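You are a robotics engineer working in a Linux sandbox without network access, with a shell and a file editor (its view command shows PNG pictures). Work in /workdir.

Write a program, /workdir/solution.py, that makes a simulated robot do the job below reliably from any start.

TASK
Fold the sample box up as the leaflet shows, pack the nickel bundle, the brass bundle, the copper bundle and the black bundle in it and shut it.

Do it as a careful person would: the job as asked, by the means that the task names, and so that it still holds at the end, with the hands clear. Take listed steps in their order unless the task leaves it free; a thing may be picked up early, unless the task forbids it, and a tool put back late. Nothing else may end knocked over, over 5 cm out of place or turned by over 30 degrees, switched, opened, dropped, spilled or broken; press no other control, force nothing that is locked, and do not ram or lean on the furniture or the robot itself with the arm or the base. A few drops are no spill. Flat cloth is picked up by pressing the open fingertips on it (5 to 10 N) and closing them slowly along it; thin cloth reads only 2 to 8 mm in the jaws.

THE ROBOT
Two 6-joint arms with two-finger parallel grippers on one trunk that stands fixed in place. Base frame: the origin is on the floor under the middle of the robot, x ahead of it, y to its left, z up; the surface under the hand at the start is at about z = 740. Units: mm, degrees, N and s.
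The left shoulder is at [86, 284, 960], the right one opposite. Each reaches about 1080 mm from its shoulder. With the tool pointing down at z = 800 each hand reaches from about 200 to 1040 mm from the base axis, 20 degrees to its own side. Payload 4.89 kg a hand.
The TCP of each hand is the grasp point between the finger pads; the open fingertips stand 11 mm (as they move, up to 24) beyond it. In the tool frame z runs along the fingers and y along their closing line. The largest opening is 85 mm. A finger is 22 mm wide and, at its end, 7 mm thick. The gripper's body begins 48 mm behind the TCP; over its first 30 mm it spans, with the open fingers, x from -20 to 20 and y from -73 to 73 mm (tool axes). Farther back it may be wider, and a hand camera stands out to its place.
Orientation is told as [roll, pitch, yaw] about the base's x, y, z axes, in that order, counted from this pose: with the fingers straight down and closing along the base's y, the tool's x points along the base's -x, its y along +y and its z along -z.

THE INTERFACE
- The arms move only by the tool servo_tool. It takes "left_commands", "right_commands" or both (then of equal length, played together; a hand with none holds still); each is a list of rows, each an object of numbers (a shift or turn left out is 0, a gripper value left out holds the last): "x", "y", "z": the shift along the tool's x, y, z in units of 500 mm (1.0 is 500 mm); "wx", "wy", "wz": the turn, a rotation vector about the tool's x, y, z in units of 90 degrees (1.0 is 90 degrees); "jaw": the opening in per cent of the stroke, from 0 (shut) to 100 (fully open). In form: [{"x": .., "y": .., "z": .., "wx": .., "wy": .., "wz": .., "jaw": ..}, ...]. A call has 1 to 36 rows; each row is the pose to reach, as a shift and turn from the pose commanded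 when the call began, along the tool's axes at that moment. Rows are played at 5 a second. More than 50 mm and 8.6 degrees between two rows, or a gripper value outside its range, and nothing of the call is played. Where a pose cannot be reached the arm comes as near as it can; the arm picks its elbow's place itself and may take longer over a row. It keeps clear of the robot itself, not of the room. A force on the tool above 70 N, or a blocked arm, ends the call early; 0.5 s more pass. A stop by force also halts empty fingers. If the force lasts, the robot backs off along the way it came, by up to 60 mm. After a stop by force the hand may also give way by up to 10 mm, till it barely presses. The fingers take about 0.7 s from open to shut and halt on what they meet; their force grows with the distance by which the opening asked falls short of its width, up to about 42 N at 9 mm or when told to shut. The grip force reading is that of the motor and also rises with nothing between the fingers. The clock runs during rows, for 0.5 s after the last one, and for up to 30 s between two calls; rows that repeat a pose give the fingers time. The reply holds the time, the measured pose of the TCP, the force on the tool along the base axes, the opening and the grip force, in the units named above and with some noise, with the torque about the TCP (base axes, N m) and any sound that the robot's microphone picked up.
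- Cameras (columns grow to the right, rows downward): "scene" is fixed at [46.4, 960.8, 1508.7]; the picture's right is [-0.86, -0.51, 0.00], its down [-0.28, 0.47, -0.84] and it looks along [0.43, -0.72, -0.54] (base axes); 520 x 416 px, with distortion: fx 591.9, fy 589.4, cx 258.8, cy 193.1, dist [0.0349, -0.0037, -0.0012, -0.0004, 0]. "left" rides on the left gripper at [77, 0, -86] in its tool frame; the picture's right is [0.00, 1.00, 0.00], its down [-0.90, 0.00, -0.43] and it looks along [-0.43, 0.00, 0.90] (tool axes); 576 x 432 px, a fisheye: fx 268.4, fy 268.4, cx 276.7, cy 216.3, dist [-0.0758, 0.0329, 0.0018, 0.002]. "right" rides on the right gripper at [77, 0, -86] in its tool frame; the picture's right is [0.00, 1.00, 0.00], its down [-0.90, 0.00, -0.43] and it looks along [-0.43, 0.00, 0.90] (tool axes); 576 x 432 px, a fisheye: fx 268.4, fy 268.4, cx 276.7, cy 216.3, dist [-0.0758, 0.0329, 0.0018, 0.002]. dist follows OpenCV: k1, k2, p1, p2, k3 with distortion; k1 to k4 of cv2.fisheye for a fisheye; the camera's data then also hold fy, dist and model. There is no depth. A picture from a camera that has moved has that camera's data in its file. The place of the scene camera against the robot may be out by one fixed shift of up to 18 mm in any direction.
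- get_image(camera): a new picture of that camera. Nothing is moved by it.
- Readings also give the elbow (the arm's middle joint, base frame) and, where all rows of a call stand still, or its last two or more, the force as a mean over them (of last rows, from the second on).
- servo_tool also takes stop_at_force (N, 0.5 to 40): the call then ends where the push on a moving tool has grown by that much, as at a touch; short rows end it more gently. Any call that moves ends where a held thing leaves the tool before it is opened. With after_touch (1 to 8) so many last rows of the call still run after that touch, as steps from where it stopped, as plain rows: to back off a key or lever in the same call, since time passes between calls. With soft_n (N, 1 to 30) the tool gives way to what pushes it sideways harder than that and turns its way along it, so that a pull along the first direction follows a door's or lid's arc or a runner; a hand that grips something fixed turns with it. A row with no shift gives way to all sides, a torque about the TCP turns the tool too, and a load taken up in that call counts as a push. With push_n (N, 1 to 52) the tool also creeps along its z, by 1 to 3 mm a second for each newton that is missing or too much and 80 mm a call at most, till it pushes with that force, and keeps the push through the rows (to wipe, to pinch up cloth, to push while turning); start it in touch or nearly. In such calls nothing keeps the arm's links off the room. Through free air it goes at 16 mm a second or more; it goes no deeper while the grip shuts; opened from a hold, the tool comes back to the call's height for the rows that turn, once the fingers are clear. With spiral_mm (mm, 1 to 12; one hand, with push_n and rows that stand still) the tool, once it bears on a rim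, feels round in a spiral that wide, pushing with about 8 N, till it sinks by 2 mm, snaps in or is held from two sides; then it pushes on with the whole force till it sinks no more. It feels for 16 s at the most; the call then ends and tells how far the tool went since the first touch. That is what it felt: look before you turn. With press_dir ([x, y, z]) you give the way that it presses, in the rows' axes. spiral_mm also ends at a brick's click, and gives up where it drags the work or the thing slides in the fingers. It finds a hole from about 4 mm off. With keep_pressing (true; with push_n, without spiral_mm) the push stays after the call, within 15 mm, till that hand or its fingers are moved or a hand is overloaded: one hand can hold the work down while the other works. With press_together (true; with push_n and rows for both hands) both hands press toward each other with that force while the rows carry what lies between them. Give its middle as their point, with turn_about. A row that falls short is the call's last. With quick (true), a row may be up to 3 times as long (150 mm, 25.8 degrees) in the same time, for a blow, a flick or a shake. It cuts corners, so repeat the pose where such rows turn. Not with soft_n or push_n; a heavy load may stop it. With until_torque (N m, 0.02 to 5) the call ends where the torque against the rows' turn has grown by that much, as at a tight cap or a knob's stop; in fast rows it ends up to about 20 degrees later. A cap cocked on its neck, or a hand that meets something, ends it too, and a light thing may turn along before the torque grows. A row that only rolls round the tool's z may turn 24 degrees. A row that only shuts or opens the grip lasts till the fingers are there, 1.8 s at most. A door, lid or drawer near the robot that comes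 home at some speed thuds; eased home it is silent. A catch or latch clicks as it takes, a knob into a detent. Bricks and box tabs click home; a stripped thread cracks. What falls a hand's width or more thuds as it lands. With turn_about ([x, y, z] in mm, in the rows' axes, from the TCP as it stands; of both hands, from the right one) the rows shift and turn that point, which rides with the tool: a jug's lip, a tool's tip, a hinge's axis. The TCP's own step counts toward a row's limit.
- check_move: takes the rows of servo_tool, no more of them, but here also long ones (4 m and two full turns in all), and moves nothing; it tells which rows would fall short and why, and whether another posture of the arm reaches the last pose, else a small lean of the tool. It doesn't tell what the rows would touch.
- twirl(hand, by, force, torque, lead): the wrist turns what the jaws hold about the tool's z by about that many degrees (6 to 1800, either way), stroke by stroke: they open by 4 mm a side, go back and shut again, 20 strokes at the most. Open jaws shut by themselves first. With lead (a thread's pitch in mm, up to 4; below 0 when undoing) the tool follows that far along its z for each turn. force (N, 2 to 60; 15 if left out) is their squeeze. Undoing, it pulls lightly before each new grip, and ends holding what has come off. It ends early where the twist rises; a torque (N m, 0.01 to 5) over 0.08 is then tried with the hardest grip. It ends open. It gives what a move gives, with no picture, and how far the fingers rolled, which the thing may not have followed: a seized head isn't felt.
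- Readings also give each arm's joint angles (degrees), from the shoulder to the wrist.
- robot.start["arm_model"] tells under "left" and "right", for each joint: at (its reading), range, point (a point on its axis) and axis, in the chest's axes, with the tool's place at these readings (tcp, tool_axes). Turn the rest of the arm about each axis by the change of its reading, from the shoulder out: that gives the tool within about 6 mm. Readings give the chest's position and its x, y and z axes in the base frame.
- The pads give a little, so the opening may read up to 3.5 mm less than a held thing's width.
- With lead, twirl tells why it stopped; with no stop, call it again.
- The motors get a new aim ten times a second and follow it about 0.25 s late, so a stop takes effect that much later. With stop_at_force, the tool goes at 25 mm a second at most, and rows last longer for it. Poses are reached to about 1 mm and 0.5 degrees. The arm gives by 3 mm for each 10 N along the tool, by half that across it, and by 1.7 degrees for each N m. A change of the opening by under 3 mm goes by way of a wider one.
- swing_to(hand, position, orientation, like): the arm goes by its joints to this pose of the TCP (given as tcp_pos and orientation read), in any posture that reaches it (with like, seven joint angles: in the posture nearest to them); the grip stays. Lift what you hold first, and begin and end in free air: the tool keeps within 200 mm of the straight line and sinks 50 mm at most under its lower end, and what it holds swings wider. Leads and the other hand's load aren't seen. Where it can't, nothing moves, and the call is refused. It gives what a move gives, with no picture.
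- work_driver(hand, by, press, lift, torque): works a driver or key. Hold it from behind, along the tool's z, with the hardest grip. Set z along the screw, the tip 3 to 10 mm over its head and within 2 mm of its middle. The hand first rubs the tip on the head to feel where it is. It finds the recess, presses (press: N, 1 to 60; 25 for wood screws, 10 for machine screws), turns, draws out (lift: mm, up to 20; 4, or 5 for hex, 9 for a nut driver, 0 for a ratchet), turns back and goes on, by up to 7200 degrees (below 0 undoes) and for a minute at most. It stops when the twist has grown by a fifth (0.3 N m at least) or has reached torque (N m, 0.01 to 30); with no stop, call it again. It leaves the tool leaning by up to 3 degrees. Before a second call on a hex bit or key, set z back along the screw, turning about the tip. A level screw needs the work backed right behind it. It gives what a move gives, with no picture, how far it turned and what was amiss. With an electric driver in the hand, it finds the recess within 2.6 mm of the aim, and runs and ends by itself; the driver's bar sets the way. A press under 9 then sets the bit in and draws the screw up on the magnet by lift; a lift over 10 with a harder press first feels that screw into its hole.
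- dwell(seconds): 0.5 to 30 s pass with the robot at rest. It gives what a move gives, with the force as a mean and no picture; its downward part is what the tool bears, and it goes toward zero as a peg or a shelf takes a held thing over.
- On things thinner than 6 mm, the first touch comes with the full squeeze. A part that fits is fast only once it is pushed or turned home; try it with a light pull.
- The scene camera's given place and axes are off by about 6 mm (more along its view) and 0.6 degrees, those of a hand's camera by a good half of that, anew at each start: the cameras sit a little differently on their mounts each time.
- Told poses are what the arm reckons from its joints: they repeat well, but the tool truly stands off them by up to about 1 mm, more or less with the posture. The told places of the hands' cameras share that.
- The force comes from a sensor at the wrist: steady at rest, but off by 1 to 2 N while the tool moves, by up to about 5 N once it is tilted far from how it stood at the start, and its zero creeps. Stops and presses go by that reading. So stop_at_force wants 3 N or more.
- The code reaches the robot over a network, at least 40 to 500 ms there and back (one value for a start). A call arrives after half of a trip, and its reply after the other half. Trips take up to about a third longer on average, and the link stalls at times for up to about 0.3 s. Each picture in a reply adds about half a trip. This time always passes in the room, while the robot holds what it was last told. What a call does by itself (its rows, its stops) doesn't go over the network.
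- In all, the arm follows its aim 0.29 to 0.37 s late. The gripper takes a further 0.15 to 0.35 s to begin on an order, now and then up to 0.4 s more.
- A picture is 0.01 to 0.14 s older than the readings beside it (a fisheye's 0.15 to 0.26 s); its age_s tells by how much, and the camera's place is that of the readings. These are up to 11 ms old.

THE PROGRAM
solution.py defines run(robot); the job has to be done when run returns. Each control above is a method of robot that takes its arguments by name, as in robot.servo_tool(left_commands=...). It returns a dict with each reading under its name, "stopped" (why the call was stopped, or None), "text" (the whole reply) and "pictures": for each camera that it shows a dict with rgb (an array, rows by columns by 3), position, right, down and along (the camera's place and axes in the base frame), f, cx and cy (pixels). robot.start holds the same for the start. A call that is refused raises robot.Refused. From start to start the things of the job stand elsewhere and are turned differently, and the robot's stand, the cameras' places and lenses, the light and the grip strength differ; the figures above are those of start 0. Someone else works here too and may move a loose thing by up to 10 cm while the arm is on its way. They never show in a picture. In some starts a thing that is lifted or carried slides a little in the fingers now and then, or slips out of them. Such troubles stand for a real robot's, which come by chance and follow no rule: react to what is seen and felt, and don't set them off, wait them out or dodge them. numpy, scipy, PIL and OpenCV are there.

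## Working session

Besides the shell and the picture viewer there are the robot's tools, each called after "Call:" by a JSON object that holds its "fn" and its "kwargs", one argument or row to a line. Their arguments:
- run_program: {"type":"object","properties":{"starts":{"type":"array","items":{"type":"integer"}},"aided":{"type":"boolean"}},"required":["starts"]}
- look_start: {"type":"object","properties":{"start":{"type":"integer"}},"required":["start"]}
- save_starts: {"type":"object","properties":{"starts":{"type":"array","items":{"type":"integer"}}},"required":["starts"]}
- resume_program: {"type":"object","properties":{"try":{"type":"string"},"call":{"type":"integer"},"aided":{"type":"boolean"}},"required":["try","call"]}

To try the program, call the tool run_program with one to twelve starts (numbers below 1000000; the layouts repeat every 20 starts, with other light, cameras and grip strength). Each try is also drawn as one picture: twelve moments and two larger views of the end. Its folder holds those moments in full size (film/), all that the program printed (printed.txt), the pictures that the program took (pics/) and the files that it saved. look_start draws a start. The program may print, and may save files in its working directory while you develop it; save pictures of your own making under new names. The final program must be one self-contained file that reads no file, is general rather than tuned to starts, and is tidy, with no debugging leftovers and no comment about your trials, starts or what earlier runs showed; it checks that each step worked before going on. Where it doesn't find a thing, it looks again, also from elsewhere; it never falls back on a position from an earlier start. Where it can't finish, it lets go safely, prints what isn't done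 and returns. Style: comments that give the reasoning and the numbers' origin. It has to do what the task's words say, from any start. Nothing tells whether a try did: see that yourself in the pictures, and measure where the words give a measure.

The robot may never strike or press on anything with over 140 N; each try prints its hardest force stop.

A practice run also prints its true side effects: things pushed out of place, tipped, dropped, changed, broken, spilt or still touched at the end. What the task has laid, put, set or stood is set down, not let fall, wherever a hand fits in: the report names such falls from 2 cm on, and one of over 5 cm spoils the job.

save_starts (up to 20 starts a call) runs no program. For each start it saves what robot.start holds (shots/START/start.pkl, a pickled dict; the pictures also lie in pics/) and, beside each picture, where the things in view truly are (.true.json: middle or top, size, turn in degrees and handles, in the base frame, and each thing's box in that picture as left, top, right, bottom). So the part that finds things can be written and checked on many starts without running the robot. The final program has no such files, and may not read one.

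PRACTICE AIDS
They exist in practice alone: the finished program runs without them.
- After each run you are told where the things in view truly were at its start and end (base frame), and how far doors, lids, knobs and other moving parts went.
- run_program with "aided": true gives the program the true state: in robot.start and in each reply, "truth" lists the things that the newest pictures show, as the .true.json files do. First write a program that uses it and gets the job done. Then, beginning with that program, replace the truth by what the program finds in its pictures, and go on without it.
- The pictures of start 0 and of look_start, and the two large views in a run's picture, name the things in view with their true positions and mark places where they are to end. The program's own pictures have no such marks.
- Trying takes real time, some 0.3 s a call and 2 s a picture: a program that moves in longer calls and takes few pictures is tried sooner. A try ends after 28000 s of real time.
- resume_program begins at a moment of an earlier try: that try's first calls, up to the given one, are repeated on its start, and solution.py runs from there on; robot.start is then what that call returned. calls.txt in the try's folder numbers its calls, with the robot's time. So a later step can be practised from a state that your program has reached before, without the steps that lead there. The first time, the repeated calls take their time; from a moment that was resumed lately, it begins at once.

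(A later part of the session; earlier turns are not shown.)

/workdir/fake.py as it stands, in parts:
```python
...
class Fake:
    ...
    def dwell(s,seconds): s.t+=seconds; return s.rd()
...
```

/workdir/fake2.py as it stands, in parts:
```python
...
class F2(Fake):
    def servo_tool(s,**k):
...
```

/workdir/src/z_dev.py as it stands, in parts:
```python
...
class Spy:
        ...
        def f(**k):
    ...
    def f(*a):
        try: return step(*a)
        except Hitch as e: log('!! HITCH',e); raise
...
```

```bash
cd /workdir; W=190 ./P 043/202 9 70
```

```text
== step 9 call 135 roll the front wall over and latch it  [313s/642]
#136 316s latch_front_wall:1164  F(38.4,-124.4,106.5) F(-3,0,2) j65.3 |  
#137 318s latch_front_wall:1165  F(38.3,-68.7,39.3) F(-2,0,1) j65.3 |  
#138 320s latch_front_wall:1166  F(37.9,-45.3,51.9) F(-2,-3,-0) j65.6 | FRW=87 NFE=89 
#139 321s latch_front_wall:1168  F(38.1,-54.6,41.3) F(-2,-1,2) j38.1 | FRW=88 IW=92 FS=78 
#140 323s latch_front_wall:1168  F(38.8,-54.2,42.5) F(-1,-2,1) j49.3 | FRW=76 IW=94 NFE=87 FS=79 FFE=87 STOP row 2 (left hand): the held thing left the tool
#141 324s latch_front_wall:1168  F(38.2,-58.2,39.5) F(4,-8,7) j44.8 R(-0.3,26.4,8.1) F(-5,2,32) | FRW=73 WT=-7 IW=105 
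#142 325s latch_front_wall:1168  F(38.4,-57.0,37.3) F(5,-3,14) j44.8 | FRW=75 WT=-4 NFE=89 
#143 328s latch_front_wall:1175  F(36.8,-69.2,38.7) F(-3,0,2) j65.6 | FRW=51 WT=0 IW=88 NFE=88 FFE=88 box=423,16,y-177 
#144 330s latch_front_wall:1176  F(37.1,-124.7,105.2) F(-3,0,1) j65.6 |  
!! HITCH the tabs did not click into their slots
#145 331s withdraw:952  F(37.1,-129.7,110.5) F(-3,-0,1) j85.1 |  
#146 333s withdraw:953  F(37.4,-129.1,200.2) F(-3,0,2) j85.1 |  
#147 335s unpin:931  R(5.3,25.4,14.2) F(1,1,-1) | FRW=50 IW=87 box=420,16,y-177 
#148 336s unpin:933  R(4.6,25.2,114.6) F(1,1,-1) |  
#149 338s withdraw:953  R(5.1,26.0,200.0) F(1,2,-1) |  
#150 342s overview:810  F(-63.1,-181.0,401.0) F(-1,-0,-0) R(-40.9,219.7,400.0) F(0,0,-0) |  
#151 342s overview:811 LOOK |  
#152 342s overview:811 LOOK |  
  fit 0.52 [420.4  15.2 273. ] err(-0.4,0.8,0.0)
  fit 0.50 [420.3  15.2 273.1] err(-0.3,0.8,0.1)
  bundles  nickel err[ 1.4 -0.8  0. ] black err[ 1.  -2.2 -2. ] brass err[ 2.8 -1.   0. ] copper err[ 3.8 -0.4  0. ]
#153 352s park:804  F(13.5,-506.5,267.0) F(-1,-0,0) R(68.9,531.8,266.2) F(0,0,-0) |  
  move [0. 0. 0.]
#154 356s pin:912  R(0.8,24.6,110.0) F(1,1,-0) |  
#155 356s glance:889 LOOK |  
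  fit 0.93 [422.   17.3 272.5] err(-2.0,-1.2,-0.5)
#156 358s pin:915  R(-0.1,25.2,59.5) F(1,2,-0) |  
#157 360s pin:916  R(-0.1,25.1,11.3) F(0,2,0) |  
#158 361s pin:919  R(0.1,25.1,8.5) F(1,1,5) |  
#159 363s pin:920  R(-0.1,25.1,8.2) F(8,2,36) |  
#160 366s inspect:877  F(-84.8,-80.8,144.4) F(-1,0,-0) |  
#161 366s inspect:878 LOOK |  
  fit 0.95 [421.1  15.2 273. ] err(-1.0,0.9,0.0)
#162 369s latch_front_wall:1164  F(37.7,-124.9,106.3) F(-2,0,2) j65.6 |  
#163 371s latch_front_wall:1165  F(38.0,-68.5,39.9) F(-3,-0,1) j65.6 | FS=78 
#164 373s latch_front_wall:1166  F(38.1,-45.6,52.1) F(-3,-3,-0) j65.9 | FRW=89 NFE=89 FFE=89 
#165 374s latch_front_wall:1168  F(37.8,-52.9,42.8) F(-2,-0,5) j38.4 | FRW=92 WT=1 NS=77 NFE=96 FS=76 FFE=104 box=420,15,y-177 
#166 376s latch_front_wall:1168  F(37.7,-52.2,44.2) F(0,1,16) j35.2 | FRW=93 WT=4 IW=88 NFE=100 FS=77 FFE=106 
#167 378s latch_front_wall:1168  F(37.7,-52.1,44.2) F(4,5,30) j33.3 | FRW=92 IW=90 NS=78 FS=78 box=421,15,y-177 
#168 379s latch_front_wall:1168  F(37.4,-52.6,44.4) F(6,5,41) j31.7 | WT=1 IW=97 NS=79 NFE=99 FS=80 FFE=105 
#169 381s latch_front_wall:1168  F(36.8,-58.7,30.0) F(0,2,17) j22.7 | FRW=90 WT=15 IW=121 NS=84 NFE=90 FS=85 FFE=90 
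#170 382s latch_front_wall:1168  F(36.5,-59.9,28.3) F(0,3,20) j20.8 | WT=21 IW=123 NS=85 
#171 383s latch_front_wall:1168  F(36.6,-62.4,24.3) F(-1,2,13) j15.7 | WT=35 IW=125 NS=86 FS=86 box=421,16,y-177 
#172 384s latch_front_wall:1172  F(36.4,-64.3,22.2) F(-2,-1,10) j12.5 | FRW=91 WT=45 NS=87 FS=87 
#173 385s unpin:931  R(-0.6,23.3,14.3) F(1,2,-1) | WT=56 IW=123 box=421,15,y-177 
#174 387s unpin:933  R(-0.7,23.1,114.7) F(1,2,-0) | WT=58 IW=122 
#175 390s press_tabs_home:1199  R(-44.9,-63.9,103.0) F(1,0,-1) | IW=121 NS=88 FS=88 box=421,14,y-177 
#176 392s press_tabs_home:1200  R(-44.6,-64.1,60.5) F(1,-0,0) |  
#177 393s press_tabs_home:1201  R(-44.8,-63.9,52.5) F(2,-0,1) |  STOP row 5 (right hand): the force on the tool changed by as much as was asked
#178 396s press_tabs_home:1204  R(-45.5,-64.7,51.4) F(11,3,39) | WT=60 IW=120 
#179 397s press_tabs_home:1207  F(36.2,-64.5,18.5) F(-2,-2,8) j9.6 | FRW=90 WT=80 IW=100 BW=-1 NS=89 FS=89 box=422,14,y-177  heard: click, click
#180 399s press_tabs_home:1214  R(-44.5,-64.0,52.1) F(1,0,0) | BW=0 
#181 402s press_tabs_home:1215  R(-45.3,36.4,122.8) F(1,0,-0) |  
#182 404s latch_front_wall:1178  F(36.2,-64.4,19.0) F(-1,-0,0) j25.0 | FRW=89 WT=78 IW=101 box=421,15,y-177 
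#183 405s latch_front_wall:1179  F(37.2,-64.6,106.0) F(-1,-1,0) j25.0 |  
#184 407s stand_back:941  F(-0.1,-280.6,221.2) F(-1,-1,0) |  
#185 413s inspect:877  R(-86.1,29.6,144.6) F(1,-0,-0) |  
#186 413s inspect:878 LOOK |  
  fit 0.97 [422.9  15.4 272.4] err(-1.9,-0.3,-0.6)
  bend front wall 90.0 true 89.4
== step 10 call 186 slide the box to where there is room  [413s/827]
```

```bash
cd /workdir; for s in 15 16 17 18; do W=190 ./P 043/202 $s 40 | grep -E "lay_in_row|lower|==|tray"; done
```

```text
== step 15 call 269 pack the nickel bundle  [591s/1106]
#277 604s lay_in_row:1369  F(-43.1,3.6,99.5) F(-1,-1,-2) j17.3 | nickel=457,7,841 
#279 606s lay_in_row:1371  F(-43.2,2.7,63.7) F(-1,-1,-1) j17.3 | nickel=456,7,806 
#280 609s lower:1365  F(-43.2,3.0,9.8) F(-1,-1,-1) j17.3 | nickel=457,7,752 STOP row 12 (left hand): the force on the tool changed by as much as was asked
#281 610s lay_in_row:1379  F(-43.3,3.1,10.2) F(-1,-1,-0) j21.8 |  
#282 612s lay_in_row:1380  F(-43.1,2.8,130.4) F(-1,0,0) j21.8 |  
  tray -43,2,0
== step 16 call 284 pack the brass bundle  [616s/1143]
== step 16 call 284 pack the brass bundle  [616s/1143]
#292 630s lay_in_row:1369  F(-3.7,2.6,98.6) F(-0,-1,-2) j17.6 | brass=418,14,840 
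#294 632s lay_in_row:1371  F(-4.9,3.6,64.2) F(-1,0,-2) j17.6 | brass=418,13,806 
#295 635s lower:1365  F(-4.7,3.7,13.5) F(-2,-1,-2) j17.6 | brass=418,13,755 
#296 637s lay_in_row:1374  F(-18.1,3.6,14.1) F(1,-1,-1) j17.3 | nickel=460,6,752 brass=431,12,756 
#297 638s lower:1365  F(-17.9,3.7,10.1) F(-2,-1,-2) j17.3 | brass=431,12,752 STOP row 2 (left hand): the force on the tool changed by as much as was asked
#298 640s lay_in_row:1379  F(-17.9,3.7,10.5) F(-1,-1,-1) j21.8 | nickel=470,6,752 
#299 642s lay_in_row:1380  F(-16.7,2.4,130.4) F(-2,-1,-0) j21.8 |  
  tray -57,3,0 -16,0,0
== step 17 call 301 pack the copper bundle  [645s/1183]
== step 17 call 301 pack the copper bundle  [645s/1183]
#309 664s lay_in_row:1369  F(45.7,3.0,100.3) F(-0,-1,-2) j17.3 | copper=369,17,841 
#311 666s lay_in_row:1371  F(46.0,2.8,64.4) F(-1,-1,-2) j17.3 | copper=368,18,805 
#312 669s lower:1365  F(45.2,2.7,11.1) F(-1,-1,-2) j17.3 | copper=368,18,752 STOP row 12 (left hand): the force on the tool changed by as much as was asked
#313 671s lay_in_row:1379  F(45.1,2.8,11.1) F(-2,-1,0) j21.8 |  
#314 673s lay_in_row:1380  F(45.3,3.0,129.6) F(-2,-2,-0) j22.1 |  
  tray 48,0,0 -56,3,0 -16,0,0
== step 18 call 316 pack the black bundle  [676s/1222]
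== step 18 call 316 pack the black bundle  [676s/1222]
#324 693s lay_in_row:1369  F(15.1,4.0,100.7) F(-1,-1,-2) j17.3 | black=399,14,842 
#326 695s lay_in_row:1371  F(14.1,3.5,63.6) F(-1,-1,-2) j17.3 | black=398,14,805 
#327 698s lower:1365  F(13.9,3.5,10.5) F(-2,-1,-2) j17.3 | black=399,14,752 STOP row 12 (left hand): the force on the tool changed by as much as was asked
#328 700s lay_in_row:1379  F(13.9,3.4,10.9) F(-1,-1,-1) j21.8 | brass=438,12,752 copper=360,19,752 
#329 702s lay_in_row:1380  F(14.1,3.2,130.0) F(-0,-1,-0) j21.8 |  
  tray 56,0,0 -56,2,0 -23,-1,0 17,0,3
== step 19 call 331 shut the lid  [706s/1255]
```

```bash
cd /workdir; sed -n 137,143p runs/043_start202/calls.txt | cut -c1-300; for s in 200 213 216 210 203 205 211 215 217 218 219; do echo "--- $s"; W=150 ./P 043/$s 9 40 | grep -E "latch_front_wall:11(66|68|72)|heard|tabs_home:1204" | sed 's/latch_front_wall//; s/box=[^ ]*//'; done
```

```text
137 317.6 s servo_tool
138 319.9 s servo_tool
139 321.2 s servo_tool
140 322.6 s servo_tool
141 324.1 s servo_tool
142 325.0 s servo_tool
143 328.3 s servo_tool
--- 200
#137 353s :1166  F(38.5,-47.0,52.0) F(-1,-6,-2) j65.5 | FRW=86 
#138 354s :1168  F(38.1,-55.3,41.3) F(-1,-3,0) j37.9 | IW=93 NS=78 FS=78 FFE=89 
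#139 356s :1168  F(38.6,-55.2,40.3) F(-0,-2,9) j35.3 | FRW=87 WT=2 IW=101 NS=79 NFE=90 FS=79 
#140 358s :1168  F(38.9,-54.9,33.7) F(0,4,4) j31.2 | FRW=90 WT=5 IW=112 NS=81 FS=81 FFE=90 STOP row 1 (right hand): the held thing lef
#141 359s :1168  F(39.0,-55.6,33.0) F(-1,0,1) j30.5 | WT=7 IW=113 NS=82 FS=82 STOP row 1 (right hand): the held thing left the tool
#142 360s :1168  F(38.8,-55.7,32.5) F(4,-0,6) j30.0 | IW=114 
#143 362s :1168  F(38.7,-56.8,30.8) F(3,3,8) j28.1 | WT=11 IW=117 NS=83 FS=83 
#144 364s :1168  F(38.4,-58.8,28.1) F(3,5,15) j23.5 | WT=17 IW=120 NS=84 FS=84 
#145 366s :1168  F(38.3,-60.8,25.0) F(3,6,14) j19.9 | WT=26 IW=124 NS=85 FS=85 
#146 368s :1168  F(38.3,-63.6,21.3) F(3,4,7) j14.4 | WT=41 NS=87 FS=87  
#147 370s :1172  F(38.3,-65.9,18.8) F(3,1,3) j9.1 | FRW=91 WT=56 IW=123 
#153 382s press_tabs_home:1204  R(-46.5,-65.1,50.3) F(8,7,35) | WT=60 IW=119  
#155 387s press_tabs_home:1207  F(36.7,-66.8,18.4) F(0,-4,0) j10.1 | WT=84 IW=97 BW=-1 NS=89 FS=89   heard: click, click
--- 213
#118 294s :1166  F(37.6,-45.9,51.8) F(-1,-2,-3) j66.0 | FRW=88 NFE=89 
#119 295s :1168  F(37.5,-54.6,41.5) F(0,-0,0) j38.4 | IW=89 NS=77 FS=78  
#120 296s :1168  F(37.6,-53.7,40.3) F(2,-0,8) j35.6 | FRW=90 WT=3 IW=97 NS=78 NFE=91 FFE=91  
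#121 298s :1168  F(37.4,-55.1,34.7) F(1,2,8) j31.6 | WT=8 IW=108 NS=80 NFE=90 FS=80 FFE=90 
#122 300s :1168  F(36.9,-56.6,32.5) F(2,3,12) j29.2 | WT=12 IW=112 NS=82 FS=82 
#123 302s :1168  F(37.1,-58.3,29.0) F(3,5,16) j26.0 | WT=17 IW=117 NS=83 FS=83  
#124 303s :1168  F(36.9,-60.2,25.4) F(1,7,15) j22.4 | WT=26 IW=119 NS=85 FS=85 
#125 305s :1168  F(36.9,-63.5,21.2) F(-1,4,7) j15.6 | WT=39 IW=125 NS=86 FS=86 
#126 307s :1172  F(37.1,-66.0,19.8) F(-1,-4,4) j10.0 | FRW=91 WT=53 IW=123 NS=87 FS=87 
#132 319s press_tabs_home:1204  R(-45.2,-65.0,51.4) F(4,6,37) | FRW=90 WT=61 IW=118  
#133 320s press_tabs_home:1207  F(36.8,-65.4,17.2) F(-1,-1,7) j9.6 | WT=80 IW=101 BW=-1 NS=89 FS=89   heard: click, click
--- 216
#137 330s :1166  F(37.7,-45.6,51.9) F(2,-3,-2) j66.5 | FRW=90 NFE=90 FFE=90 
#138 332s :1168  F(37.6,-54.0,40.7) F(1,-1,1) j38.4 | FRW=89 IW=87 NS=77 NFE=89 FS=77 FFE=89  
#139 333s :1168  F(37.6,-54.4,41.1) F(-0,-1,1) j36.7 | IW=94 NS=78 FS=78 STOP row 2 (left hand): the held thing left the tool
#140 335s :1168  F(37.7,-54.5,38.3) F(0,2,4) j34.8 | IW=99 NS=79 FS=79 
#141 337s :1168  F(37.4,-55.3,35.1) F(2,2,10) j31.9 | FRW=90 WT=10 IW=105 NS=80 NFE=90 FS=80 FFE=90 
#142 338s :1168  F(37.3,-56.4,31.4) F(1,4,13) j29.3 | WT=14 IW=111 NS=82 FS=82 
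#143 340s :1168  F(37.3,-57.9,28.6) F(2,8,17) j26.9 | FRW=89 WT=19 IW=114 NS=83 FS=83 
#144 342s :1168  F(37.4,-60.6,23.4) F(2,7,11) j22.1 | FRW=90 WT=31 IW=118 NS=85 FS=85  
#145 343s :1168  F(37.1,-62.6,21.1) F(1,9,9) j17.5 | WT=38 IW=121 NS=86 FS=86 
#146 344s :1172  F(36.9,-64.8,18.8) F(0,1,2) j12.7 | FRW=91 WT=47 IW=124 NS=87 FS=87 
#152 357s press_tabs_home:1204  R(-45.6,-64.8,51.7) F(6,5,35) | WT=60 IW=119 
#153 359s press_tabs_home:1207  F(36.8,-65.6,15.5) F(-0,-1,6) j9.6 | FRW=90 WT=81 IW=100 BW=-1 NS=89 FS=89   heard: click, click
--- 210
#139 339s :1166  F(38.9,-45.7,51.6) F(1,-3,-1) j65.9 | FRW=84 NFE=88 
#140 341s :1168  F(38.7,-54.2,40.7) F(-1,-1,2) j38.1 | FRW=85 IW=91 
#141 343s :1168  F(38.5,-53.3,39.5) F(3,2,8) j35.6 | FRW=87 WT=5 IW=99 NS=79 NFE=91 FFE=89 
#142 344s :1168  F(38.4,-54.1,33.0) F(-1,4,3) j30.5 | FRW=89 WT=7 IW=112 NS=82 NFE=89 FS=82 
#143 345s :1168  F(38.4,-54.9,29.8) F(0,0,2) j27.5 | FRW=90 WT=10 IW=118 NS=83 NFE=90 FS=83 FFE=90 STOP row 1 (left hand): the held th
#144 347s :1168  F(38.4,-55.6,29.0) F(1,2,0) j26.5 | WT=13 NS=84 FS=84 STOP row 1 (left hand): the held thing left the tool
#145 348s :1168  F(38.3,-55.9,28.5) F(1,2,1) j25.9 | WT=14 IW=119 STOP row 1 (left hand): the held thing left the tool
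#146 349s :1168  F(38.3,-56.4,28.0) F(2,5,4) j25.9 | IW=121  
#147 351s :1168  F(38.0,-57.8,24.6) F(3,10,7) j23.2 | WT=21 IW=122 NS=85 FS=85 
#148 352s :1168  F(37.8,-60.7,20.9) F(-0,11,3) j18.1 | WT=32 IW=125 NS=86 FS=86 
#149 354s :1168  F(37.6,-63.1,18.5) F(1,9,1) j13.5 | WT=45 IW=123 NS=87 FS=87 
#150 356s :1172  F(37.7,-64.9,17.7) F(-0,3,-0) j9.7 | FRW=91 WT=55 IW=122 
#156 368s press_tabs_home:1204  R(-44.9,-64.8,51.7) F(5,5,32) | WT=60 IW=119 
#157 370s press_tabs_home:1207  F(37.2,-65.8,15.5) F(-1,-1,7) j9.7 | FRW=90 WT=80 IW=101 BW=-1 NS=89 FS=89  heard: click, click
--- 203
#118 332s :1166  F(37.0,-45.5,51.7) F(-0,-4,-1) j66.0 | FRW=88 FFE=89 
#119 334s :1168  F(37.3,-54.3,41.1) F(-2,-2,1) j38.4 | IW=90 NS=78 FS=78  
#120 336s :1168  F(37.9,-56.1,39.4) F(-1,-2,4) j34.5 | FRW=86 WT=3 IW=104 NS=80 FS=80 STOP row 2 (right hand): the held thing left the
#121 338s :1168  F(37.8,-55.5,36.6) F(-1,-2,4) j34.0 | FRW=87 WT=5 IW=106 NS=81 NFE=90 FS=81 FFE=90 
#122 340s :1168  F(37.5,-56.1,30.7) F(-2,-0,2) j29.7 | FRW=90 WT=6 IW=118 NS=83 FS=83 
#123 342s :1168  F(37.6,-56.9,27.8) F(0,2,7) j27.1 | WT=12 IW=121 NS=84 FS=84 
#124 344s :1168  F(37.3,-59.2,24.7) F(0,6,8) j22.3 | WT=20 IW=124 NS=85 FS=85  
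#125 346s :1168  F(37.1,-61.2,22.0) F(0,5,7) j17.9 | WT=31 IW=125 NS=86 FS=86 
#126 348s :1168  F(37.2,-64.2,19.0) F(-0,3,7) j12.9 | WT=47 IW=123 NS=87 FS=87 
#127 350s :1172  F(37.2,-66.1,17.5) F(-2,-1,2) j9.2 | FRW=91 WT=57 IW=122 
#133 364s press_tabs_home:1204  R(-45.6,-64.3,50.9) F(5,6,40) | WT=60 IW=119  
#135 369s press_tabs_home:1207  F(36.9,-65.8,16.2) F(-3,-1,0) j9.7 | WT=80 IW=100 NS=89 FS=89  heard: click, click
--- 205
#138 347s :1166  F(37.7,-44.9,51.9) F(2,-2,-1) j65.1 | FRW=88 NFE=89 FFE=89 
#139 348s :1168  F(37.2,-53.5,40.9) F(1,-0,2) j38.5 | IW=87 NS=77  
#140 350s :1168  F(37.3,-53.9,39.9) F(1,-1,7) j34.3 | WT=5 IW=98 NS=79 FS=79 
#141 352s :1168  F(37.3,-54.5,33.5) F(3,3,7) j30.8 | FRW=90 WT=11 IW=107 NS=81 NFE=90 FS=81 FFE=90 
#142 353s :1168  F(37.3,-55.2,32.8) F(2,-2,0) j28.8 | WT=13 IW=110 NS=82 FS=82  STOP row 1 (left hand): the held thing 
#143 355s :1168  F(37.1,-56.6,30.5) F(1,2,12) j26.0 | WT=18 IW=114 NS=83 FS=83 
#144 356s :1168  F(37.0,-57.6,28.4) F(-1,-0,0) j24.4 | WT=20 IW=116 NS=84 FS=84 STOP row 1 (left hand): the held thing left the tool
#145 358s :1168  F(37.2,-58.7,27.0) F(0,5,12) j22.0 | WT=23 IW=120 NS=85 FS=85 
#146 360s :1168  F(37.1,-61.2,23.9) F(-0,6,11) j16.5 | WT=33 IW=125 NS=86 FS=86 
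#147 361s :1168  F(37.1,-63.6,21.2) F(-1,3,8) j11.7 | FRW=91 WT=49 IW=123 NS=87 FS=87 
#148 363s :1172  F(37.3,-65.1,19.9) F(-1,3,4) j9.2 | WT=56 
#154 375s press_tabs_home:1204  R(-45.3,-65.1,50.6) F(4,7,39) | WT=60 IW=120 
#156 380s press_tabs_home:1207  F(36.9,-66.5,19.5) F(-1,-2,1) j9.9 | WT=81 IW=100 BW=-1 NS=89 FS=89   heard: click, click
--- 211
#139 354s :1166  F(37.5,-46.3,52.3) F(-0,-3,-2) j65.9 | FRW=85 FFE=88  
#140 356s :1168  F(37.1,-54.2,40.6) F(-1,-3,0) j38.4 | FRW=86 WT=6 IW=92 NS=78 FS=78  
#141 358s :1168  F(37.6,-56.0,37.9) F(1,-12,-0) j25.6 | FRW=91 WT=4 IW=109 NS=81 NFE=92 FS=81 FFE=92 STOP row 2 (left hand): the held 
#142 359s :1168  F(37.7,-52.9,38.2) F(-1,-3,2) j34.0 | FRW=90 WT=5 IW=100 NS=79 NFE=90 FS=80 FFE=90 
#143 360s :1168  F(37.7,-53.7,35.5) F(1,-2,8) j31.2 | WT=7 IW=107 NS=80 
#144 362s :1168  F(37.6,-55.1,33.6) F(2,-1,16) j28.0 | WT=12 IW=112 NS=82 FS=82 
#145 364s :1168  F(37.8,-57.4,30.8) F(4,0,22) j23.7 | WT=17 IW=117 NS=83 FS=83 
#146 366s :1168  F(37.5,-59.2,27.4) F(4,3,19) j20.0 | WT=27 IW=120 NS=85 FS=85 
#147 368s :1168  F(37.6,-62.6,23.0) F(1,0,12) j13.2 | WT=43 IW=124 NS=87 FS=87  
#148 370s :1172  F(37.7,-64.6,20.8) F(-2,-5,7) j9.2 | FRW=91 WT=57 IW=122 
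#154 382s press_tabs_home:1204  R(-45.5,-65.0,51.5) F(6,5,39) | WT=60 IW=120  
#156 387s press_tabs_home:1207  F(37.1,-63.0,20.3) F(-2,-1,1) j9.7 | WT=80 IW=100 BW=-1 NS=89 FS=89   heard: click, click
--- 215
#118 312s :1166  F(38.3,-45.5,51.9) F(1,-5,-2) j65.6 | FRW=87 
#119 315s :1168  F(38.1,-54.6,40.4) F(0,-3,2) j38.1 | IW=90 FS=78 
#120 317s :1168  F(37.9,-56.1,38.0) F(2,-6,8) j28.1 | FRW=90 WT=5 IW=106 NS=80 NFE=90 FS=80 FFE=90 
#121 319s :1168  F(38.3,-54.8,32.7) F(2,1,5) j30.8 | WT=10 IW=110 NS=81 FS=81 
#122 320s :1168  F(38.0,-56.5,30.3) F(2,4,12) j27.5 | WT=15 IW=115 NS=83 FS=83 
#123 322s :1168  F(38.0,-58.8,28.5) F(4,3,18) j22.8 | WT=20 IW=119 NS=84 FS=84 
#124 324s :1168  F(37.8,-61.0,24.8) F(4,1,14) j18.4 | WT=30 IW=123 NS=86 FS=86 
#125 326s :1168  F(37.8,-64.5,20.7) F(0,0,11) j11.2 | FRW=91 WT=51 NS=87 FS=87  
#126 328s :1172  F(37.8,-65.6,19.7) F(-1,-0,6) j9.2 | WT=57 IW=122 
#132 341s press_tabs_home:1204  R(-45.6,-64.9,51.2) F(9,4,42) | WT=59 IW=120  
#134 345s press_tabs_home:1207  F(37.2,-65.6,19.4) F(-2,-1,-0) j9.5 | FRW=90 WT=82 IW=99 BW=-1 NS=89 FS=89   heard: click, click
--- 217
#136 382s :1166  F(38.1,-46.0,51.1) F(1,-3,-0) j65.6 | FRW=84 
#137 383s :1168  F(37.6,-54.4,40.3) F(2,-2,1) j38.0 | FRW=86 WT=5 IW=93 
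#138 385s :1168  F(36.8,-53.4,38.4) F(1,1,6) j35.2 | FRW=87 WT=4 IW=103 NS=80 NFE=91 FS=80 
#139 387s :1168  F(37.4,-55.6,35.0) F(1,-1,1) j44.0 | FRW=86 WT=6 IW=108 NS=82 NFE=89 FS=82 STOP row 1 (left hand): the held thing lef
#140 389s :1168  F(37.1,-55.0,33.2) F(0,0,0) j30.0 | FRW=89 IW=115 NS=83 FS=83 STOP row 1 (left hand): the held thing left the tool
#141 390s :1168  F(37.2,-55.5,32.4) F(-1,3,2) j30.4 | WT=7 
#142 392s :1168  F(37.2,-56.2,29.8) F(-1,1,0) j26.4 | FRW=90 WT=11 IW=120 NS=84 NFE=90 FS=84 FFE=90 STOP row 1 (left hand): the held t
#143 393s :1168  F(37.2,-56.8,28.8) F(-1,2,6) j26.0 | WT=12 IW=121 
#144 395s :1168  F(37.5,-58.1,25.8) F(-0,8,7) j22.8 | WT=18 IW=124 NS=85 FS=85 
#145 397s :1168  F(37.4,-60.1,21.9) F(-2,8,5) j18.4 | WT=30 IW=125 NS=86 FS=86 
#146 400s :1168  F(37.2,-62.8,19.4) F(-1,7,2) j13.6 | WT=45 IW=124 NS=87 FS=87  
#147 402s :1172  F(37.3,-65.0,17.8) F(-3,5,-0) j9.2 | FRW=91 WT=57 IW=122 
#153 416s press_tabs_home:1204  R(-45.7,-65.5,51.7) F(10,2,43) | WT=60 IW=119 
#154 418s press_tabs_home:1207  F(37.2,-66.0,15.3) F(-1,-2,5) j9.6 | FRW=90 WT=81 IW=99 BW=-1 NS=89 FS=89   heard: click, click
--- 218
#137 362s :1166  F(37.9,-45.6,51.9) F(0,-2,-2) j65.9 | FRW=84 
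#138 365s :1168  F(37.8,-54.3,40.7) F(-2,-2,2) j38.9 | IW=94 NS=78  
#139 367s :1168  F(38.0,-53.2,39.2) F(-0,2,7) j35.9 | FRW=87 WT=3 IW=102 NS=80 NFE=92 FFE=89 
#140 368s :1168  F(37.9,-53.9,32.2) F(-1,0,0) j30.3 | FRW=90 WT=6 IW=115 NS=82 NFE=90 FS=82 FFE=90 STOP row 1 (left hand): the held th
#141 370s :1168  F(38.3,-54.5,32.0) F(-0,4,2) j30.3 | IW=116 NFE=89 FFE=89 
#142 371s :1168  F(38.1,-55.5,29.2) F(1,9,4) j27.4 | WT=12 IW=119 NS=83 NFE=90 FS=83 FFE=90  
#143 373s :1168  F(37.8,-56.8,26.5) F(0,11,8) j24.4 | WT=18 IW=121 NS=84 FS=84 
#144 375s :1168  F(37.8,-59.3,23.5) F(0,11,7) j20.4 | WT=26 IW=124 NS=86 FS=86 
#145 377s :1168  F(37.8,-62.6,19.5) F(-2,9,2) j14.1 | WT=44 NS=87 FS=87 
#146 379s :1172  F(37.7,-64.9,18.2) F(-1,2,1) j9.2 | FRW=91 WT=56 IW=123  
#152 392s press_tabs_home:1204  R(-46.5,-64.8,51.2) F(10,2,42) | WT=60 IW=119  
#153 394s press_tabs_home:1207  F(37.3,-65.6,15.5) F(-1,-1,7) j9.6 | FRW=90 WT=83 IW=98 BW=-1 NS=89 FS=89   heard: click, click
--- 219
#119 293s :1166  F(38.2,-46.3,51.5) F(-1,-2,-1) j66.0 | FRW=84 
#120 295s :1168  F(38.2,-53.7,41.8) F(-1,0,2) j38.0 | FRW=90 IW=87 NS=78 FFE=93  
#121 296s :1168  F(37.7,-53.6,41.0) F(-0,2,10) j34.3 | IW=94 FS=78 FFE=94  
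#122 298s :1168  F(37.9,-53.7,36.8) F(-0,6,14) j31.4 | WT=8 IW=104 NS=80 FS=81 FFE=92 
#123 300s :1168  F(37.7,-55.4,33.7) F(1,8,16) j28.4 | WT=12 IW=111 NS=81 FS=82 FFE=90 
#124 301s :1168  F(37.6,-57.1,30.8) F(4,8,20) j25.1 | WT=16 IW=116 NS=83 FS=83 
#125 303s :1168  F(37.4,-58.9,27.7) F(2,9,19) j22.1 | WT=24 IW=119 NS=84 FS=84 
#126 304s :1168  F(37.6,-61.5,23.7) F(-0,7,12) j15.8 | WT=37 IW=123 NS=86 FS=86 
#127 306s :1172  F(37.7,-64.8,20.0) F(-2,0,6) j9.2 | FRW=91 WT=56 NS=87 FS=87 
#133 319s press_tabs_home:1204  R(-45.1,-65.5,51.9) F(7,2,37) | WT=60 IW=119 
#135 323s press_tabs_home:1207  F(36.8,-65.1,19.0) F(-3,-1,0) j9.6 | WT=85 IW=95 BW=-1 NS=89 FS=89   heard: click, click
```

```bash
cd /workdir; cat > solution.py <<'EOF'
def run(robot):
    out=open("log.txt","w")
    s=1
    def go(mm,move=True,rows=1):
        nonlocal s
        s=-s
        row={"x":s*0.004 if move else 0.0,"jaw":mm/85*100}
        r=robot.servo_tool(left_commands=[row]+[{"x":row["x"]}]*(rows-1))
        return r
    for d in (1,2,3,4,5,6,8,12):
        for sign in (-1,1):
            line=[]
            for k in range(6):
                go(38,False); robot.dwell(seconds=0.5)
                t0=robot.dwell(seconds=0.5)["time_s"]
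                r=go(38+sign*d)
                r2=robot.dwell(seconds=0.5)
                line.append("%.1f>%.1f(%.1fs)"%(r["left_opening"],r2["left_opening"],r["time_s"]-t0))
            out.write("%+d -> %d: %s\n"%(sign*d,38+sign*d," ".join(line))); out.flush()
EOF
```

```text
(no output)
```

Call:
{"fn": "run_program", "kwargs": {
  "starts": [202,211],
  "aided": true
}}

```text
start 202: the program ran to its end; ended at 578 s after 480 calls; force stops 0; side effects: none; picture: runs/044_start202/film.png
truly, at the start (base frame, mm): sample box middle [441.0, 4.0, 741.0], turned 176.0 degrees; nickel bundle middle [536.0, 225.0, 749.0], turned -155.0 degrees; sample box inside top [441.0, 3.0, 743.0], turned 176.0 degrees; brass bundle middle [590.0, 110.0, 749.0], turned -145.0 degrees; copper bundle middle [600.0, -64.0, 749.0], turned 160.0 degrees; black bundle middle [555.0, -167.0, 749.0], turned 28.0 degrees; sample box left lid wing middle [515.0, -181.0, 741.0], turned to 0.0 degrees (shut 90.0, open 0.0); sample box left front ear middle [546.0, 89.0, 741.0], turned to -0.0 degrees (shut 90.0, open 0.0); sample box left back ear middle [532.0, -93.0, 741.0], turned to 0.0 degrees (shut 90.0, open 0.0); sample box inner wall middle [451.0, 144.0, 741.0], turned to 0.0 degrees (shut 90.0, open 0.0); sample box lid middle [427.0, -171.0, 741.0], turned to 0.0 degrees (shut 90.0, open 0.0); sample box wall top middle [450.0, 120.0, 741.0], turned to -0.0 degrees (shut 90.0, open 0.0); sample box back wall middle [434.0, -86.0, 741.0], turned to -0.0 degrees (shut 90.0, open 0.0); sample box front wall middle [448.0, 95.0, 741.0], turned to -0.0 degrees (shut 90.0, open 0.0); sample box lid flap middle [421.0, -252.0, 741.0], turned to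 0.0 degrees (shut 90.0, open 0.0); sample box left side middle [539.0, -3.0, 741.0], turned to 0.0 degrees (shut 90.0, open 0.0)
truly, at the end (base frame, mm): sample box middle [441.0, 4.0, 741.0], turned 176.0 degrees; nickel bundle middle [536.0, 225.0, 749.0], turned -155.0 degrees; sample box inside top [441.0, 3.0, 743.0], turned 176.0 degrees; brass bundle middle [590.0, 110.0, 749.0], turned -145.0 degrees; copper bundle middle [600.0, -64.0, 749.0], turned 160.0 degrees; black bundle middle [555.0, -167.0, 749.0], turned 28.0 degrees; sample box inner wall middle [451.0, 144.0, 741.0], turned to 0.0 degrees (shut 90.0, open 0.0); sample box wall top middle [450.0, 120.0, 741.0], turned to -0.0 degrees (shut 90.0, open 0.0); sample box right front ear middle [350.0, 104.0, 741.0], turned to -0.0 degrees (shut 90.0, open 0.0); sample box left lid wing middle [515.0, -181.0, 741.0], turned to 0.0 degrees (shut 90.0, open 0.0); sample box front wall middle [448.0, 95.0, 741.0], turned to -0.0 degrees (shut 90.0, open 0.0); sample box left back ear middle [532.0, -93.0, 741.0], turned to 0.0 degrees (shut 90.0, open 0.0); sample box lid middle [427.0, -171.0, 741.0], turned to 0.0 degrees (shut 90.0, open 0.0); sample box back wall middle [434.0, -86.0, 741.0], turned to -0.0 degrees (shut 90.0, open 0.0); sample box lid flap middle [421.0, -252.0, 741.0], turned to 0.0 degrees (shut 90.0, open 0.0); sample box left front ear middle [546.0, 89.0, 741.0], turned to -0.0 degrees (shut 90.0, open 0.0)
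truly, parts that move: sample box left lid wing turns from 90 (shut) to 0 (open) degrees: 0 at the start, 0 to 0 on the way, 0 at the end; sample box left front ear turns from 90 (shut) to 0 (open) degrees: -0 at the start, -0 to -0 on the way, -0 at the end; sample box left back ear turns from 90 (shut) to 0 (open) degrees: 0 at the start, 0 to 0 on the way, 0 at the end; sample box inner wall turns from 90 (shut) to 0 (open) degrees: 0 at the start, 0 to 0 on the way, 0 at the end; sample box lid turns from 90 (shut) to 0 (open) degrees: 0 at the start, 0 to 0 on the way, 0 at the end; sample box wall top turns from 90 (shut) to 0 (open) degrees: -0 at the start, -0 to -0 on the way, -0 at the end; sample box back wall turns from 90 (shut) to 0 (open) degrees: -0 at the start, -0 to -0 on the way, -0 at the end; sample box front wall turns from 90 (shut) to 0 (open) degrees: -0 at the start, -0 to -0 on the way, -0 at the end

start 211: the program ran to its end; ended at 679 s after 480 calls; force stops 0; side effects: none; picture: runs/044_start211/film.png
truly, at the start (base frame, mm): sample box middle [336.0, 80.0, 741.0], turned -175.0 degrees; nickel bundle middle [538.0, 266.0, 749.0], turned 164.0 degrees; sample box inside top [336.0, 78.0, 743.0], turned -175.0 degrees; brass bundle middle [577.0, 124.0, 749.0], turned 112.0 degrees; copper bundle middle [522.0, -17.0, 749.0], turned -43.0 degrees; black bundle middle [545.0, -126.0, 749.0], turned -115.0 degrees; box leaflet middle [770.0, 1.0, 873.0], turned -79.0 degrees; sample box left lid wing middle [439.0, -91.0, 741.0], turned to 0.0 degrees (shut 90.0, open 0.0); light switch rocker middle [935.0, 0.0, 1243.0], turned to -7.0 degrees (shut -7.0, open 7.0); sample box left back ear middle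 [441.0, -2.0, 741.0], turned to 0.0 degrees (shut 90.0, open 0.0); sample box left front ear middle [426.0, 181.0, 741.0], turned to -0.0 degrees (shut 90.0, open 0.0); green tray middle [660.0, -410.0, 755.0], turned -90.0 degrees; sample box lid flap middle [358.0, -176.0, 741.0], turned to 0.0 degrees (shut 90.0, open 0.0); sample box lid middle [351.0, -96.0, 741.0], turned to -0.0 degrees (shut 90.0, open 0.0); sample box left side middle [434.0, 88.0, 741.0], turned to 0.0 degrees (shut 90.0, open 0.0); sample box inner wall middle [324.0, 220.0, 741.0], turned to 0.0 degrees (shut 90.0, open 0.0)
truly, at the end (base frame, mm): sample box middle [336.0, 80.0, 741.0], turned -175.0 degrees; nickel bundle middle [538.0, 266.0, 749.0], turned 164.0 degrees; sample box inside top [336.0, 78.0, 743.0], turned -175.0 degrees; brass bundle middle [577.0, 124.0, 749.0], turned 112.0 degrees; copper bundle middle [522.0, -17.0, 749.0], turned -43.0 degrees; black bundle middle [545.0, -126.0, 749.0], turned -115.0 degrees; box leaflet middle [770.0, 1.0, 873.0], turned -79.0 degrees; sample box inner wall middle [324.0, 220.0, 741.0], turned to 0.0 degrees (shut 90.0, open 0.0); sample box left front ear middle [426.0, 181.0, 741.0], turned to -0.0 degrees (shut 90.0, open 0.0); sample box wall top middle [326.0, 195.0, 741.0], turned to -0.0 degrees (shut 90.0, open 0.0); sample box front wall middle [328.0, 170.0, 741.0], turned to -0.0 degrees (shut 90.0, open 0.0); sample box left lid wing middle [439.0, -91.0, 741.0], turned to 0.0 degrees (shut 90.0, open 0.0); light switch rocker middle [935.0, 0.0, 1243.0], turned to -7.0 degrees (shut -7.0, open 7.0); sample box left back ear middle [441.0, -2.0, 741.0], turned to 0.0 degrees (shut 90.0, open 0.0); sample box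 left side middle [434.0, 88.0, 741.0], turned to 0.0 degrees (shut 90.0, open 0.0); sample box right front ear middle [230.0, 164.0, 741.0], turned to -0.0 degrees (shut 90.0, open 0.0)
truly, parts that move: sample box left lid wing turns from 90 (shut) to 0 (open) degrees: 0 at the start, 0 to 0 on the way, 0 at the end; light switch rocker turns from -7 (shut) to 7 (open) degrees: -7 at the start, -7 to -7 on the way, -7 at the end; sample box left back ear turns from 90 (shut) to 0 (open) degrees: 0 at the start, 0 to 0 on the way, 0 at the end; sample box left front ear turns from 90 (shut) to 0 (open) degrees: -0 at the start, -0 to -0 on the way, -0 at the end; sample box lid flap turns from 90 (shut) to 0 (open) degrees: 0 at the start, 0 to 0 on the way, 0 at the end; sample box lid turns from 90 (shut) to 0 (open) degrees: -0 at the start, -0 to -0 on the way, -0 at the end; sample box left side turns from 90 (shut) to 0 (open) degrees: 0 at the start, 0 to 0 on the way, 0 at the end; sample box inner wall turns from 90 (shut) to 0 (open) degrees: 0 at the start, 0 to 0 on the way, 0 at the end
```

```bash
cd /workdir; cat runs/044_start*/log.txt
```

```text
-1 -> 37: 38.1>38.1(0.9s) 38.1>38.1(0.9s) 38.1>38.1(0.9s) 38.1>38.1(0.9s) 38.1>38.1(0.9s) 38.1>38.1(0.9s)
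+1 -> 39: 39.0>39.0(1.5s) 39.0>39.0(1.5s) 38.4>38.4(0.9s) 38.4>38.4(0.9s) 38.4>38.4(0.8s) 38.4>38.4(0.9s)
-2 -> 36: 50.6>36.5(1.5s) 35.5>35.5(1.6s) 36.5>36.5(1.5s) 36.5>36.5(1.5s) 36.5>36.5(1.6s) 36.5>36.5(1.6s)
+2 -> 40: 40.3>40.3(1.6s) 40.3>40.3(1.5s) 44.2>40.0(1.5s) 40.0>40.0(1.5s) 40.0>40.0(1.5s) 40.3>40.3(1.8s)
-3 -> 35: 35.5>35.5(1.5s) 35.5>35.5(1.5s) 35.5>35.5(1.5s) 35.5>35.5(1.5s) 35.5>35.5(1.5s) 35.2>35.2(1.5s)
+3 -> 41: 41.3>41.3(1.5s) 41.3>41.3(1.5s) 41.3>41.3(1.5s) 41.3>41.3(1.5s) 41.3>41.3(1.5s) 41.3>41.3(1.6s)
-4 -> 34: 34.6>34.6(1.6s) 34.6>34.6(1.6s) 34.6>34.6(1.8s) 34.6>34.6(1.5s) 33.6>33.6(1.5s) 33.6>33.6(1.5s)
+4 -> 42: 41.6>41.6(1.5s) 41.6>41.6(1.5s) 41.6>41.6(1.5s) 41.6>41.6(1.5s) 41.6>41.6(1.5s) 41.6>41.6(1.5s)
-5 -> 33: 32.6>32.6(1.6s) 32.6>32.6(1.5s) 32.6>32.6(1.5s) 32.6>32.6(1.5s) 32.6>32.6(1.5s) 32.6>32.6(1.5s)
+5 -> 43: 42.9>42.9(1.5s) 42.9>42.9(1.5s) 42.9>42.9(1.5s) 42.9>42.9(1.5s) 42.9>42.9(1.5s) 42.9>42.9(1.5s)
-6 -> 32: 32.0>32.0(1.5s) 32.0>32.0(1.5s) 32.0>32.0(1.5s) 32.0>32.0(1.6s) 32.0>32.0(1.5s) 32.3>32.3(1.5s)
+6 -> 44: 44.5>44.5(1.5s) 44.5>44.5(1.6s) 44.5>44.5(1.6s) 44.5>44.5(1.5s) 44.5>44.5(1.5s) 44.5>44.5(1.6s)
-8 -> 30: 30.4>30.4(1.5s) 30.4>30.4(1.5s) 30.4>30.4(1.6s) 30.4>30.4(1.6s) 30.4>30.4(1.5s) 30.4>30.4(1.5s)
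+8 -> 46: 46.4>46.4(1.5s) 46.4>46.4(1.5s) 46.4>46.4(1.5s) 46.4>46.4(1.5s) 46.4>46.4(1.5s) 46.4>46.4(1.5s)
-12 -> 26: 26.2>26.2(1.5s) 26.2>26.2(1.5s) 26.2>26.2(1.5s) 26.2>26.2(1.6s) 26.2>26.2(1.5s) 26.2>26.2(1.5s)
+12 -> 50: 50.6>50.6(1.5s) 50.6>50.6(1.5s) 50.6>50.6(1.6s) 50.6>50.6(1.5s) 50.6>50.6(1.5s) 50.6>50.6(1.5s)
-1 -> 37: 37.9>37.9(1.1s) 37.9>37.9(1.1s) 37.9>37.9(1.1s) 37.9>37.9(1.1s) 37.9>37.9(1.1s) 37.9>37.9(1.1s)
+1 -> 39: 38.8>38.8(2.1s) 38.8>38.8(1.1s) 38.8>38.8(1.1s) 38.8>38.8(1.1s) 38.8>38.8(1.1s) 38.8>38.8(1.1s)
-2 -> 36: 36.0>36.0(1.7s) 36.0>36.0(1.7s) 36.0>36.0(1.8s) 36.4>36.4(1.8s) 36.4>36.4(2.1s) 36.4>36.4(2.0s)
+2 -> 40: 40.5>40.5(2.2s) 40.7>40.7(2.1s) 40.0>40.0(1.8s) 40.0>40.0(1.8s) 40.0>40.0(1.9s) 40.0>40.0(1.9s)
-3 -> 35: 35.1>35.1(1.8s) 35.1>35.1(1.7s) 35.1>35.1(1.7s) 35.1>35.1(1.7s) 35.1>35.1(1.7s) 35.1>35.1(1.7s)
+3 -> 41: 41.2>41.2(1.8s) 41.2>41.2(1.7s) 41.2>41.2(1.7s) 41.2>41.2(1.8s) 41.2>41.2(1.8s) 41.2>41.2(1.7s)
-4 -> 34: 34.0>34.0(1.7s) 34.0>34.0(1.7s) 34.0>34.0(1.8s) 34.0>34.0(1.7s) 34.0>34.0(1.8s) 34.0>34.0(1.8s)
+4 -> 42: 42.0>42.0(1.7s) 42.4>42.4(1.7s) 42.4>42.4(1.8s) 42.0>42.0(1.7s) 42.0>42.0(1.7s) 42.4>42.4(1.8s)
-5 -> 33: 33.2>33.2(1.8s) 33.2>33.2(1.7s) 33.2>33.2(2.0s) 33.2>33.2(1.7s) 33.2>33.2(1.7s) 33.2>33.2(1.8s)
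+5 -> 43: 43.3>43.3(1.8s) 43.3>43.3(1.7s) 43.3>43.3(1.7s) 43.3>43.3(1.8s) 43.3>43.3(1.8s) 43.3>43.3(1.7s)
-6 -> 32: 32.3>32.3(1.8s) 32.3>32.3(1.7s) 32.3>32.3(1.7s) 32.1>32.1(1.7s) 32.1>32.1(1.8s) 32.1>32.1(1.8s)
+6 -> 44: 44.0>44.0(1.8s) 44.0>44.0(1.7s) 44.0>44.0(1.7s) 44.0>44.0(1.8s) 44.0>44.0(1.8s) 44.0>44.0(1.7s)
-8 -> 30: 30.0>30.0(1.8s) 30.0>30.0(1.7s) 30.0>30.0(1.8s) 30.0>30.0(1.7s) 30.0>30.0(1.7s) 30.0>30.0(1.7s)
+8 -> 46: 46.1>46.1(1.8s) 46.1>46.1(1.7s) 46.1>46.1(1.8s) 46.1>46.1(1.8s) 46.1>46.1(1.7s) 46.1>46.1(1.7s)
-12 -> 26: 26.0>26.0(1.8s) 26.0>26.0(1.7s) 26.0>26.0(1.7s) 26.0>26.0(1.7s) 26.0>26.0(1.7s) 26.0>26.0(1.7s)
+12 -> 50: 50.0>50.0(1.8s) 50.0>50.0(1.7s) 50.0>50.0(1.7s) 50.0>50.0(1.7s) 50.0>50.0(1.7s) 50.0>50.0(1.7s)
```

```bash
cd /workdir; cat > solution.py <<'EOF'
def run(robot):
    out=open("log.txt","w")
    s=1
    def go(mm,rows=1,dx=0.012):
        nonlocal s
        s=-s
        rs=[{"x":s*dx*(i+1)/rows,"wx":s*0.06*(i+1)/rows} for i in range(rows)]
        rs[0]["jaw"]=mm/85*100
        return robot.servo_tool(left_commands=rs)
    for rows in (1,2,3):
      for d in (-2,-3.5,-4.2,-5,-6,-8,2,4.2,6):
            line=[]
            for k in range(6):
                t0=robot.servo_tool(left_commands=[{"jaw":60/85*100}])
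                t0=robot.servo_tool(left_commands=[{"jaw":38/85*100}])["time_s"]
                r=go(38+d,rows)
                r2=robot.dwell(seconds=0.5)
                line.append("%.1f>%.1f(%.1fs)"%(r["left_opening"],r2["left_opening"],r["time_s"]-t0))
            out.write("rows %d %+.1f -> %.1f: %s\n"%(rows,d,38+d," ".join(line))); out.flush()
EOF
```

```text
(no output)
```

Call:
{"fn": "run_program", "kwargs": {
  "starts": [202],
  "aided": true
}}

```text
start 202: the program ran to its end; ended at 866 s after 648 calls; force stops 0; side effects: none; picture: runs/045_start202/film.png
truly, at the start (base frame, mm): sample box middle [441.0, 4.0, 741.0], turned 176.0 degrees; nickel bundle middle [536.0, 225.0, 749.0], turned -155.0 degrees; sample box inside top [441.0, 3.0, 743.0], turned 176.0 degrees; brass bundle middle [590.0, 110.0, 749.0], turned -145.0 degrees; copper bundle middle [600.0, -64.0, 749.0], turned 160.0 degrees; black bundle middle [555.0, -167.0, 749.0], turned 28.0 degrees; sample box left lid wing middle [515.0, -181.0, 741.0], turned to 0.0 degrees (shut 90.0, open 0.0); sample box left front ear middle [546.0, 89.0, 741.0], turned to -0.0 degrees (shut 90.0, open 0.0); sample box left back ear middle [532.0, -93.0, 741.0], turned to 0.0 degrees (shut 90.0, open 0.0); sample box inner wall middle [451.0, 144.0, 741.0], turned to 0.0 degrees (shut 90.0, open 0.0); sample box lid middle [427.0, -171.0, 741.0], turned to 0.0 degrees (shut 90.0, open 0.0); sample box wall top middle [450.0, 120.0, 741.0], turned to -0.0 degrees (shut 90.0, open 0.0); sample box back wall middle [434.0, -86.0, 741.0], turned to -0.0 degrees (shut 90.0, open 0.0); sample box front wall middle [448.0, 95.0, 741.0], turned to -0.0 degrees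 (shut 90.0, open 0.0); sample box lid flap middle [421.0, -252.0, 741.0], turned to 0.0 degrees (shut 90.0, open 0.0); sample box left side middle [539.0, -3.0, 741.0], turned to 0.0 degrees (shut 90.0, open 0.0)
truly, at the end (base frame, mm): sample box middle [441.0, 4.0, 741.0], turned 176.0 degrees; nickel bundle middle [536.0, 225.0, 749.0], turned -155.0 degrees; sample box inside top [441.0, 3.0, 743.0], turned 176.0 degrees; brass bundle middle [590.0, 110.0, 749.0], turned -145.0 degrees; copper bundle middle [600.0, -64.0, 749.0], turned 160.0 degrees; black bundle middle [555.0, -167.0, 749.0], turned 28.0 degrees; sample box left lid wing middle [515.0, -181.0, 741.0], turned to 0.0 degrees (shut 90.0, open 0.0); sample box left front ear middle [546.0, 89.0, 741.0], turned to -0.0 degrees (shut 90.0, open 0.0); sample box left back ear middle [532.0, -93.0, 741.0], turned to 0.0 degrees (shut 90.0, open 0.0); sample box inner wall middle [451.0, 144.0, 741.0], turned to 0.0 degrees (shut 90.0, open 0.0); sample box lid middle [427.0, -171.0, 741.0], turned to 0.0 degrees (shut 90.0, open 0.0); sample box wall top middle [450.0, 120.0, 741.0], turned to -0.0 degrees (shut 90.0, open 0.0); sample box back wall middle [434.0, -86.0, 741.0], turned to -0.0 degrees (shut 90.0, open 0.0); sample box lid flap middle [421.0, -252.0, 741.0], turned to 0.0 degrees (shut 90.0, open 0.0); sample box front wall middle [448.0, 95.0, 741.0], turned to -0.0 degrees (shut 90.0, open 0.0); sample box left side middle [539.0, -3.0, 741.0], turned to 0.0 degrees (shut 90.0, open 0.0)
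truly, parts that move: sample box left lid wing turns from 90 (shut) to 0 (open) degrees: 0 at the start, 0 to 0 on the way, 0 at the end; sample box left front ear turns from 90 (shut) to 0 (open) degrees: -0 at the start, -0 to -0 on the way, -0 at the end; sample box left back ear turns from 90 (shut) to 0 (open) degrees: 0 at the start, 0 to 0 on the way, 0 at the end; sample box inner wall turns from 90 (shut) to 0 (open) degrees: 0 at the start, 0 to 0 on the way, 0 at the end; sample box lid turns from 90 (shut) to 0 (open) degrees: 0 at the start, 0 to 0 on the way, 0 at the end; sample box wall top turns from 90 (shut) to 0 (open) degrees: -0 at the start, -0 to -0 on the way, -0 at the end; sample box back wall turns from 90 (shut) to 0 (open) degrees: -0 at the start, -0 to -0 on the way, -0 at the end; sample box front wall turns from 90 (shut) to 0 (open) degrees: -0 at the start, -0 to -0 on the way, -0 at the end
```

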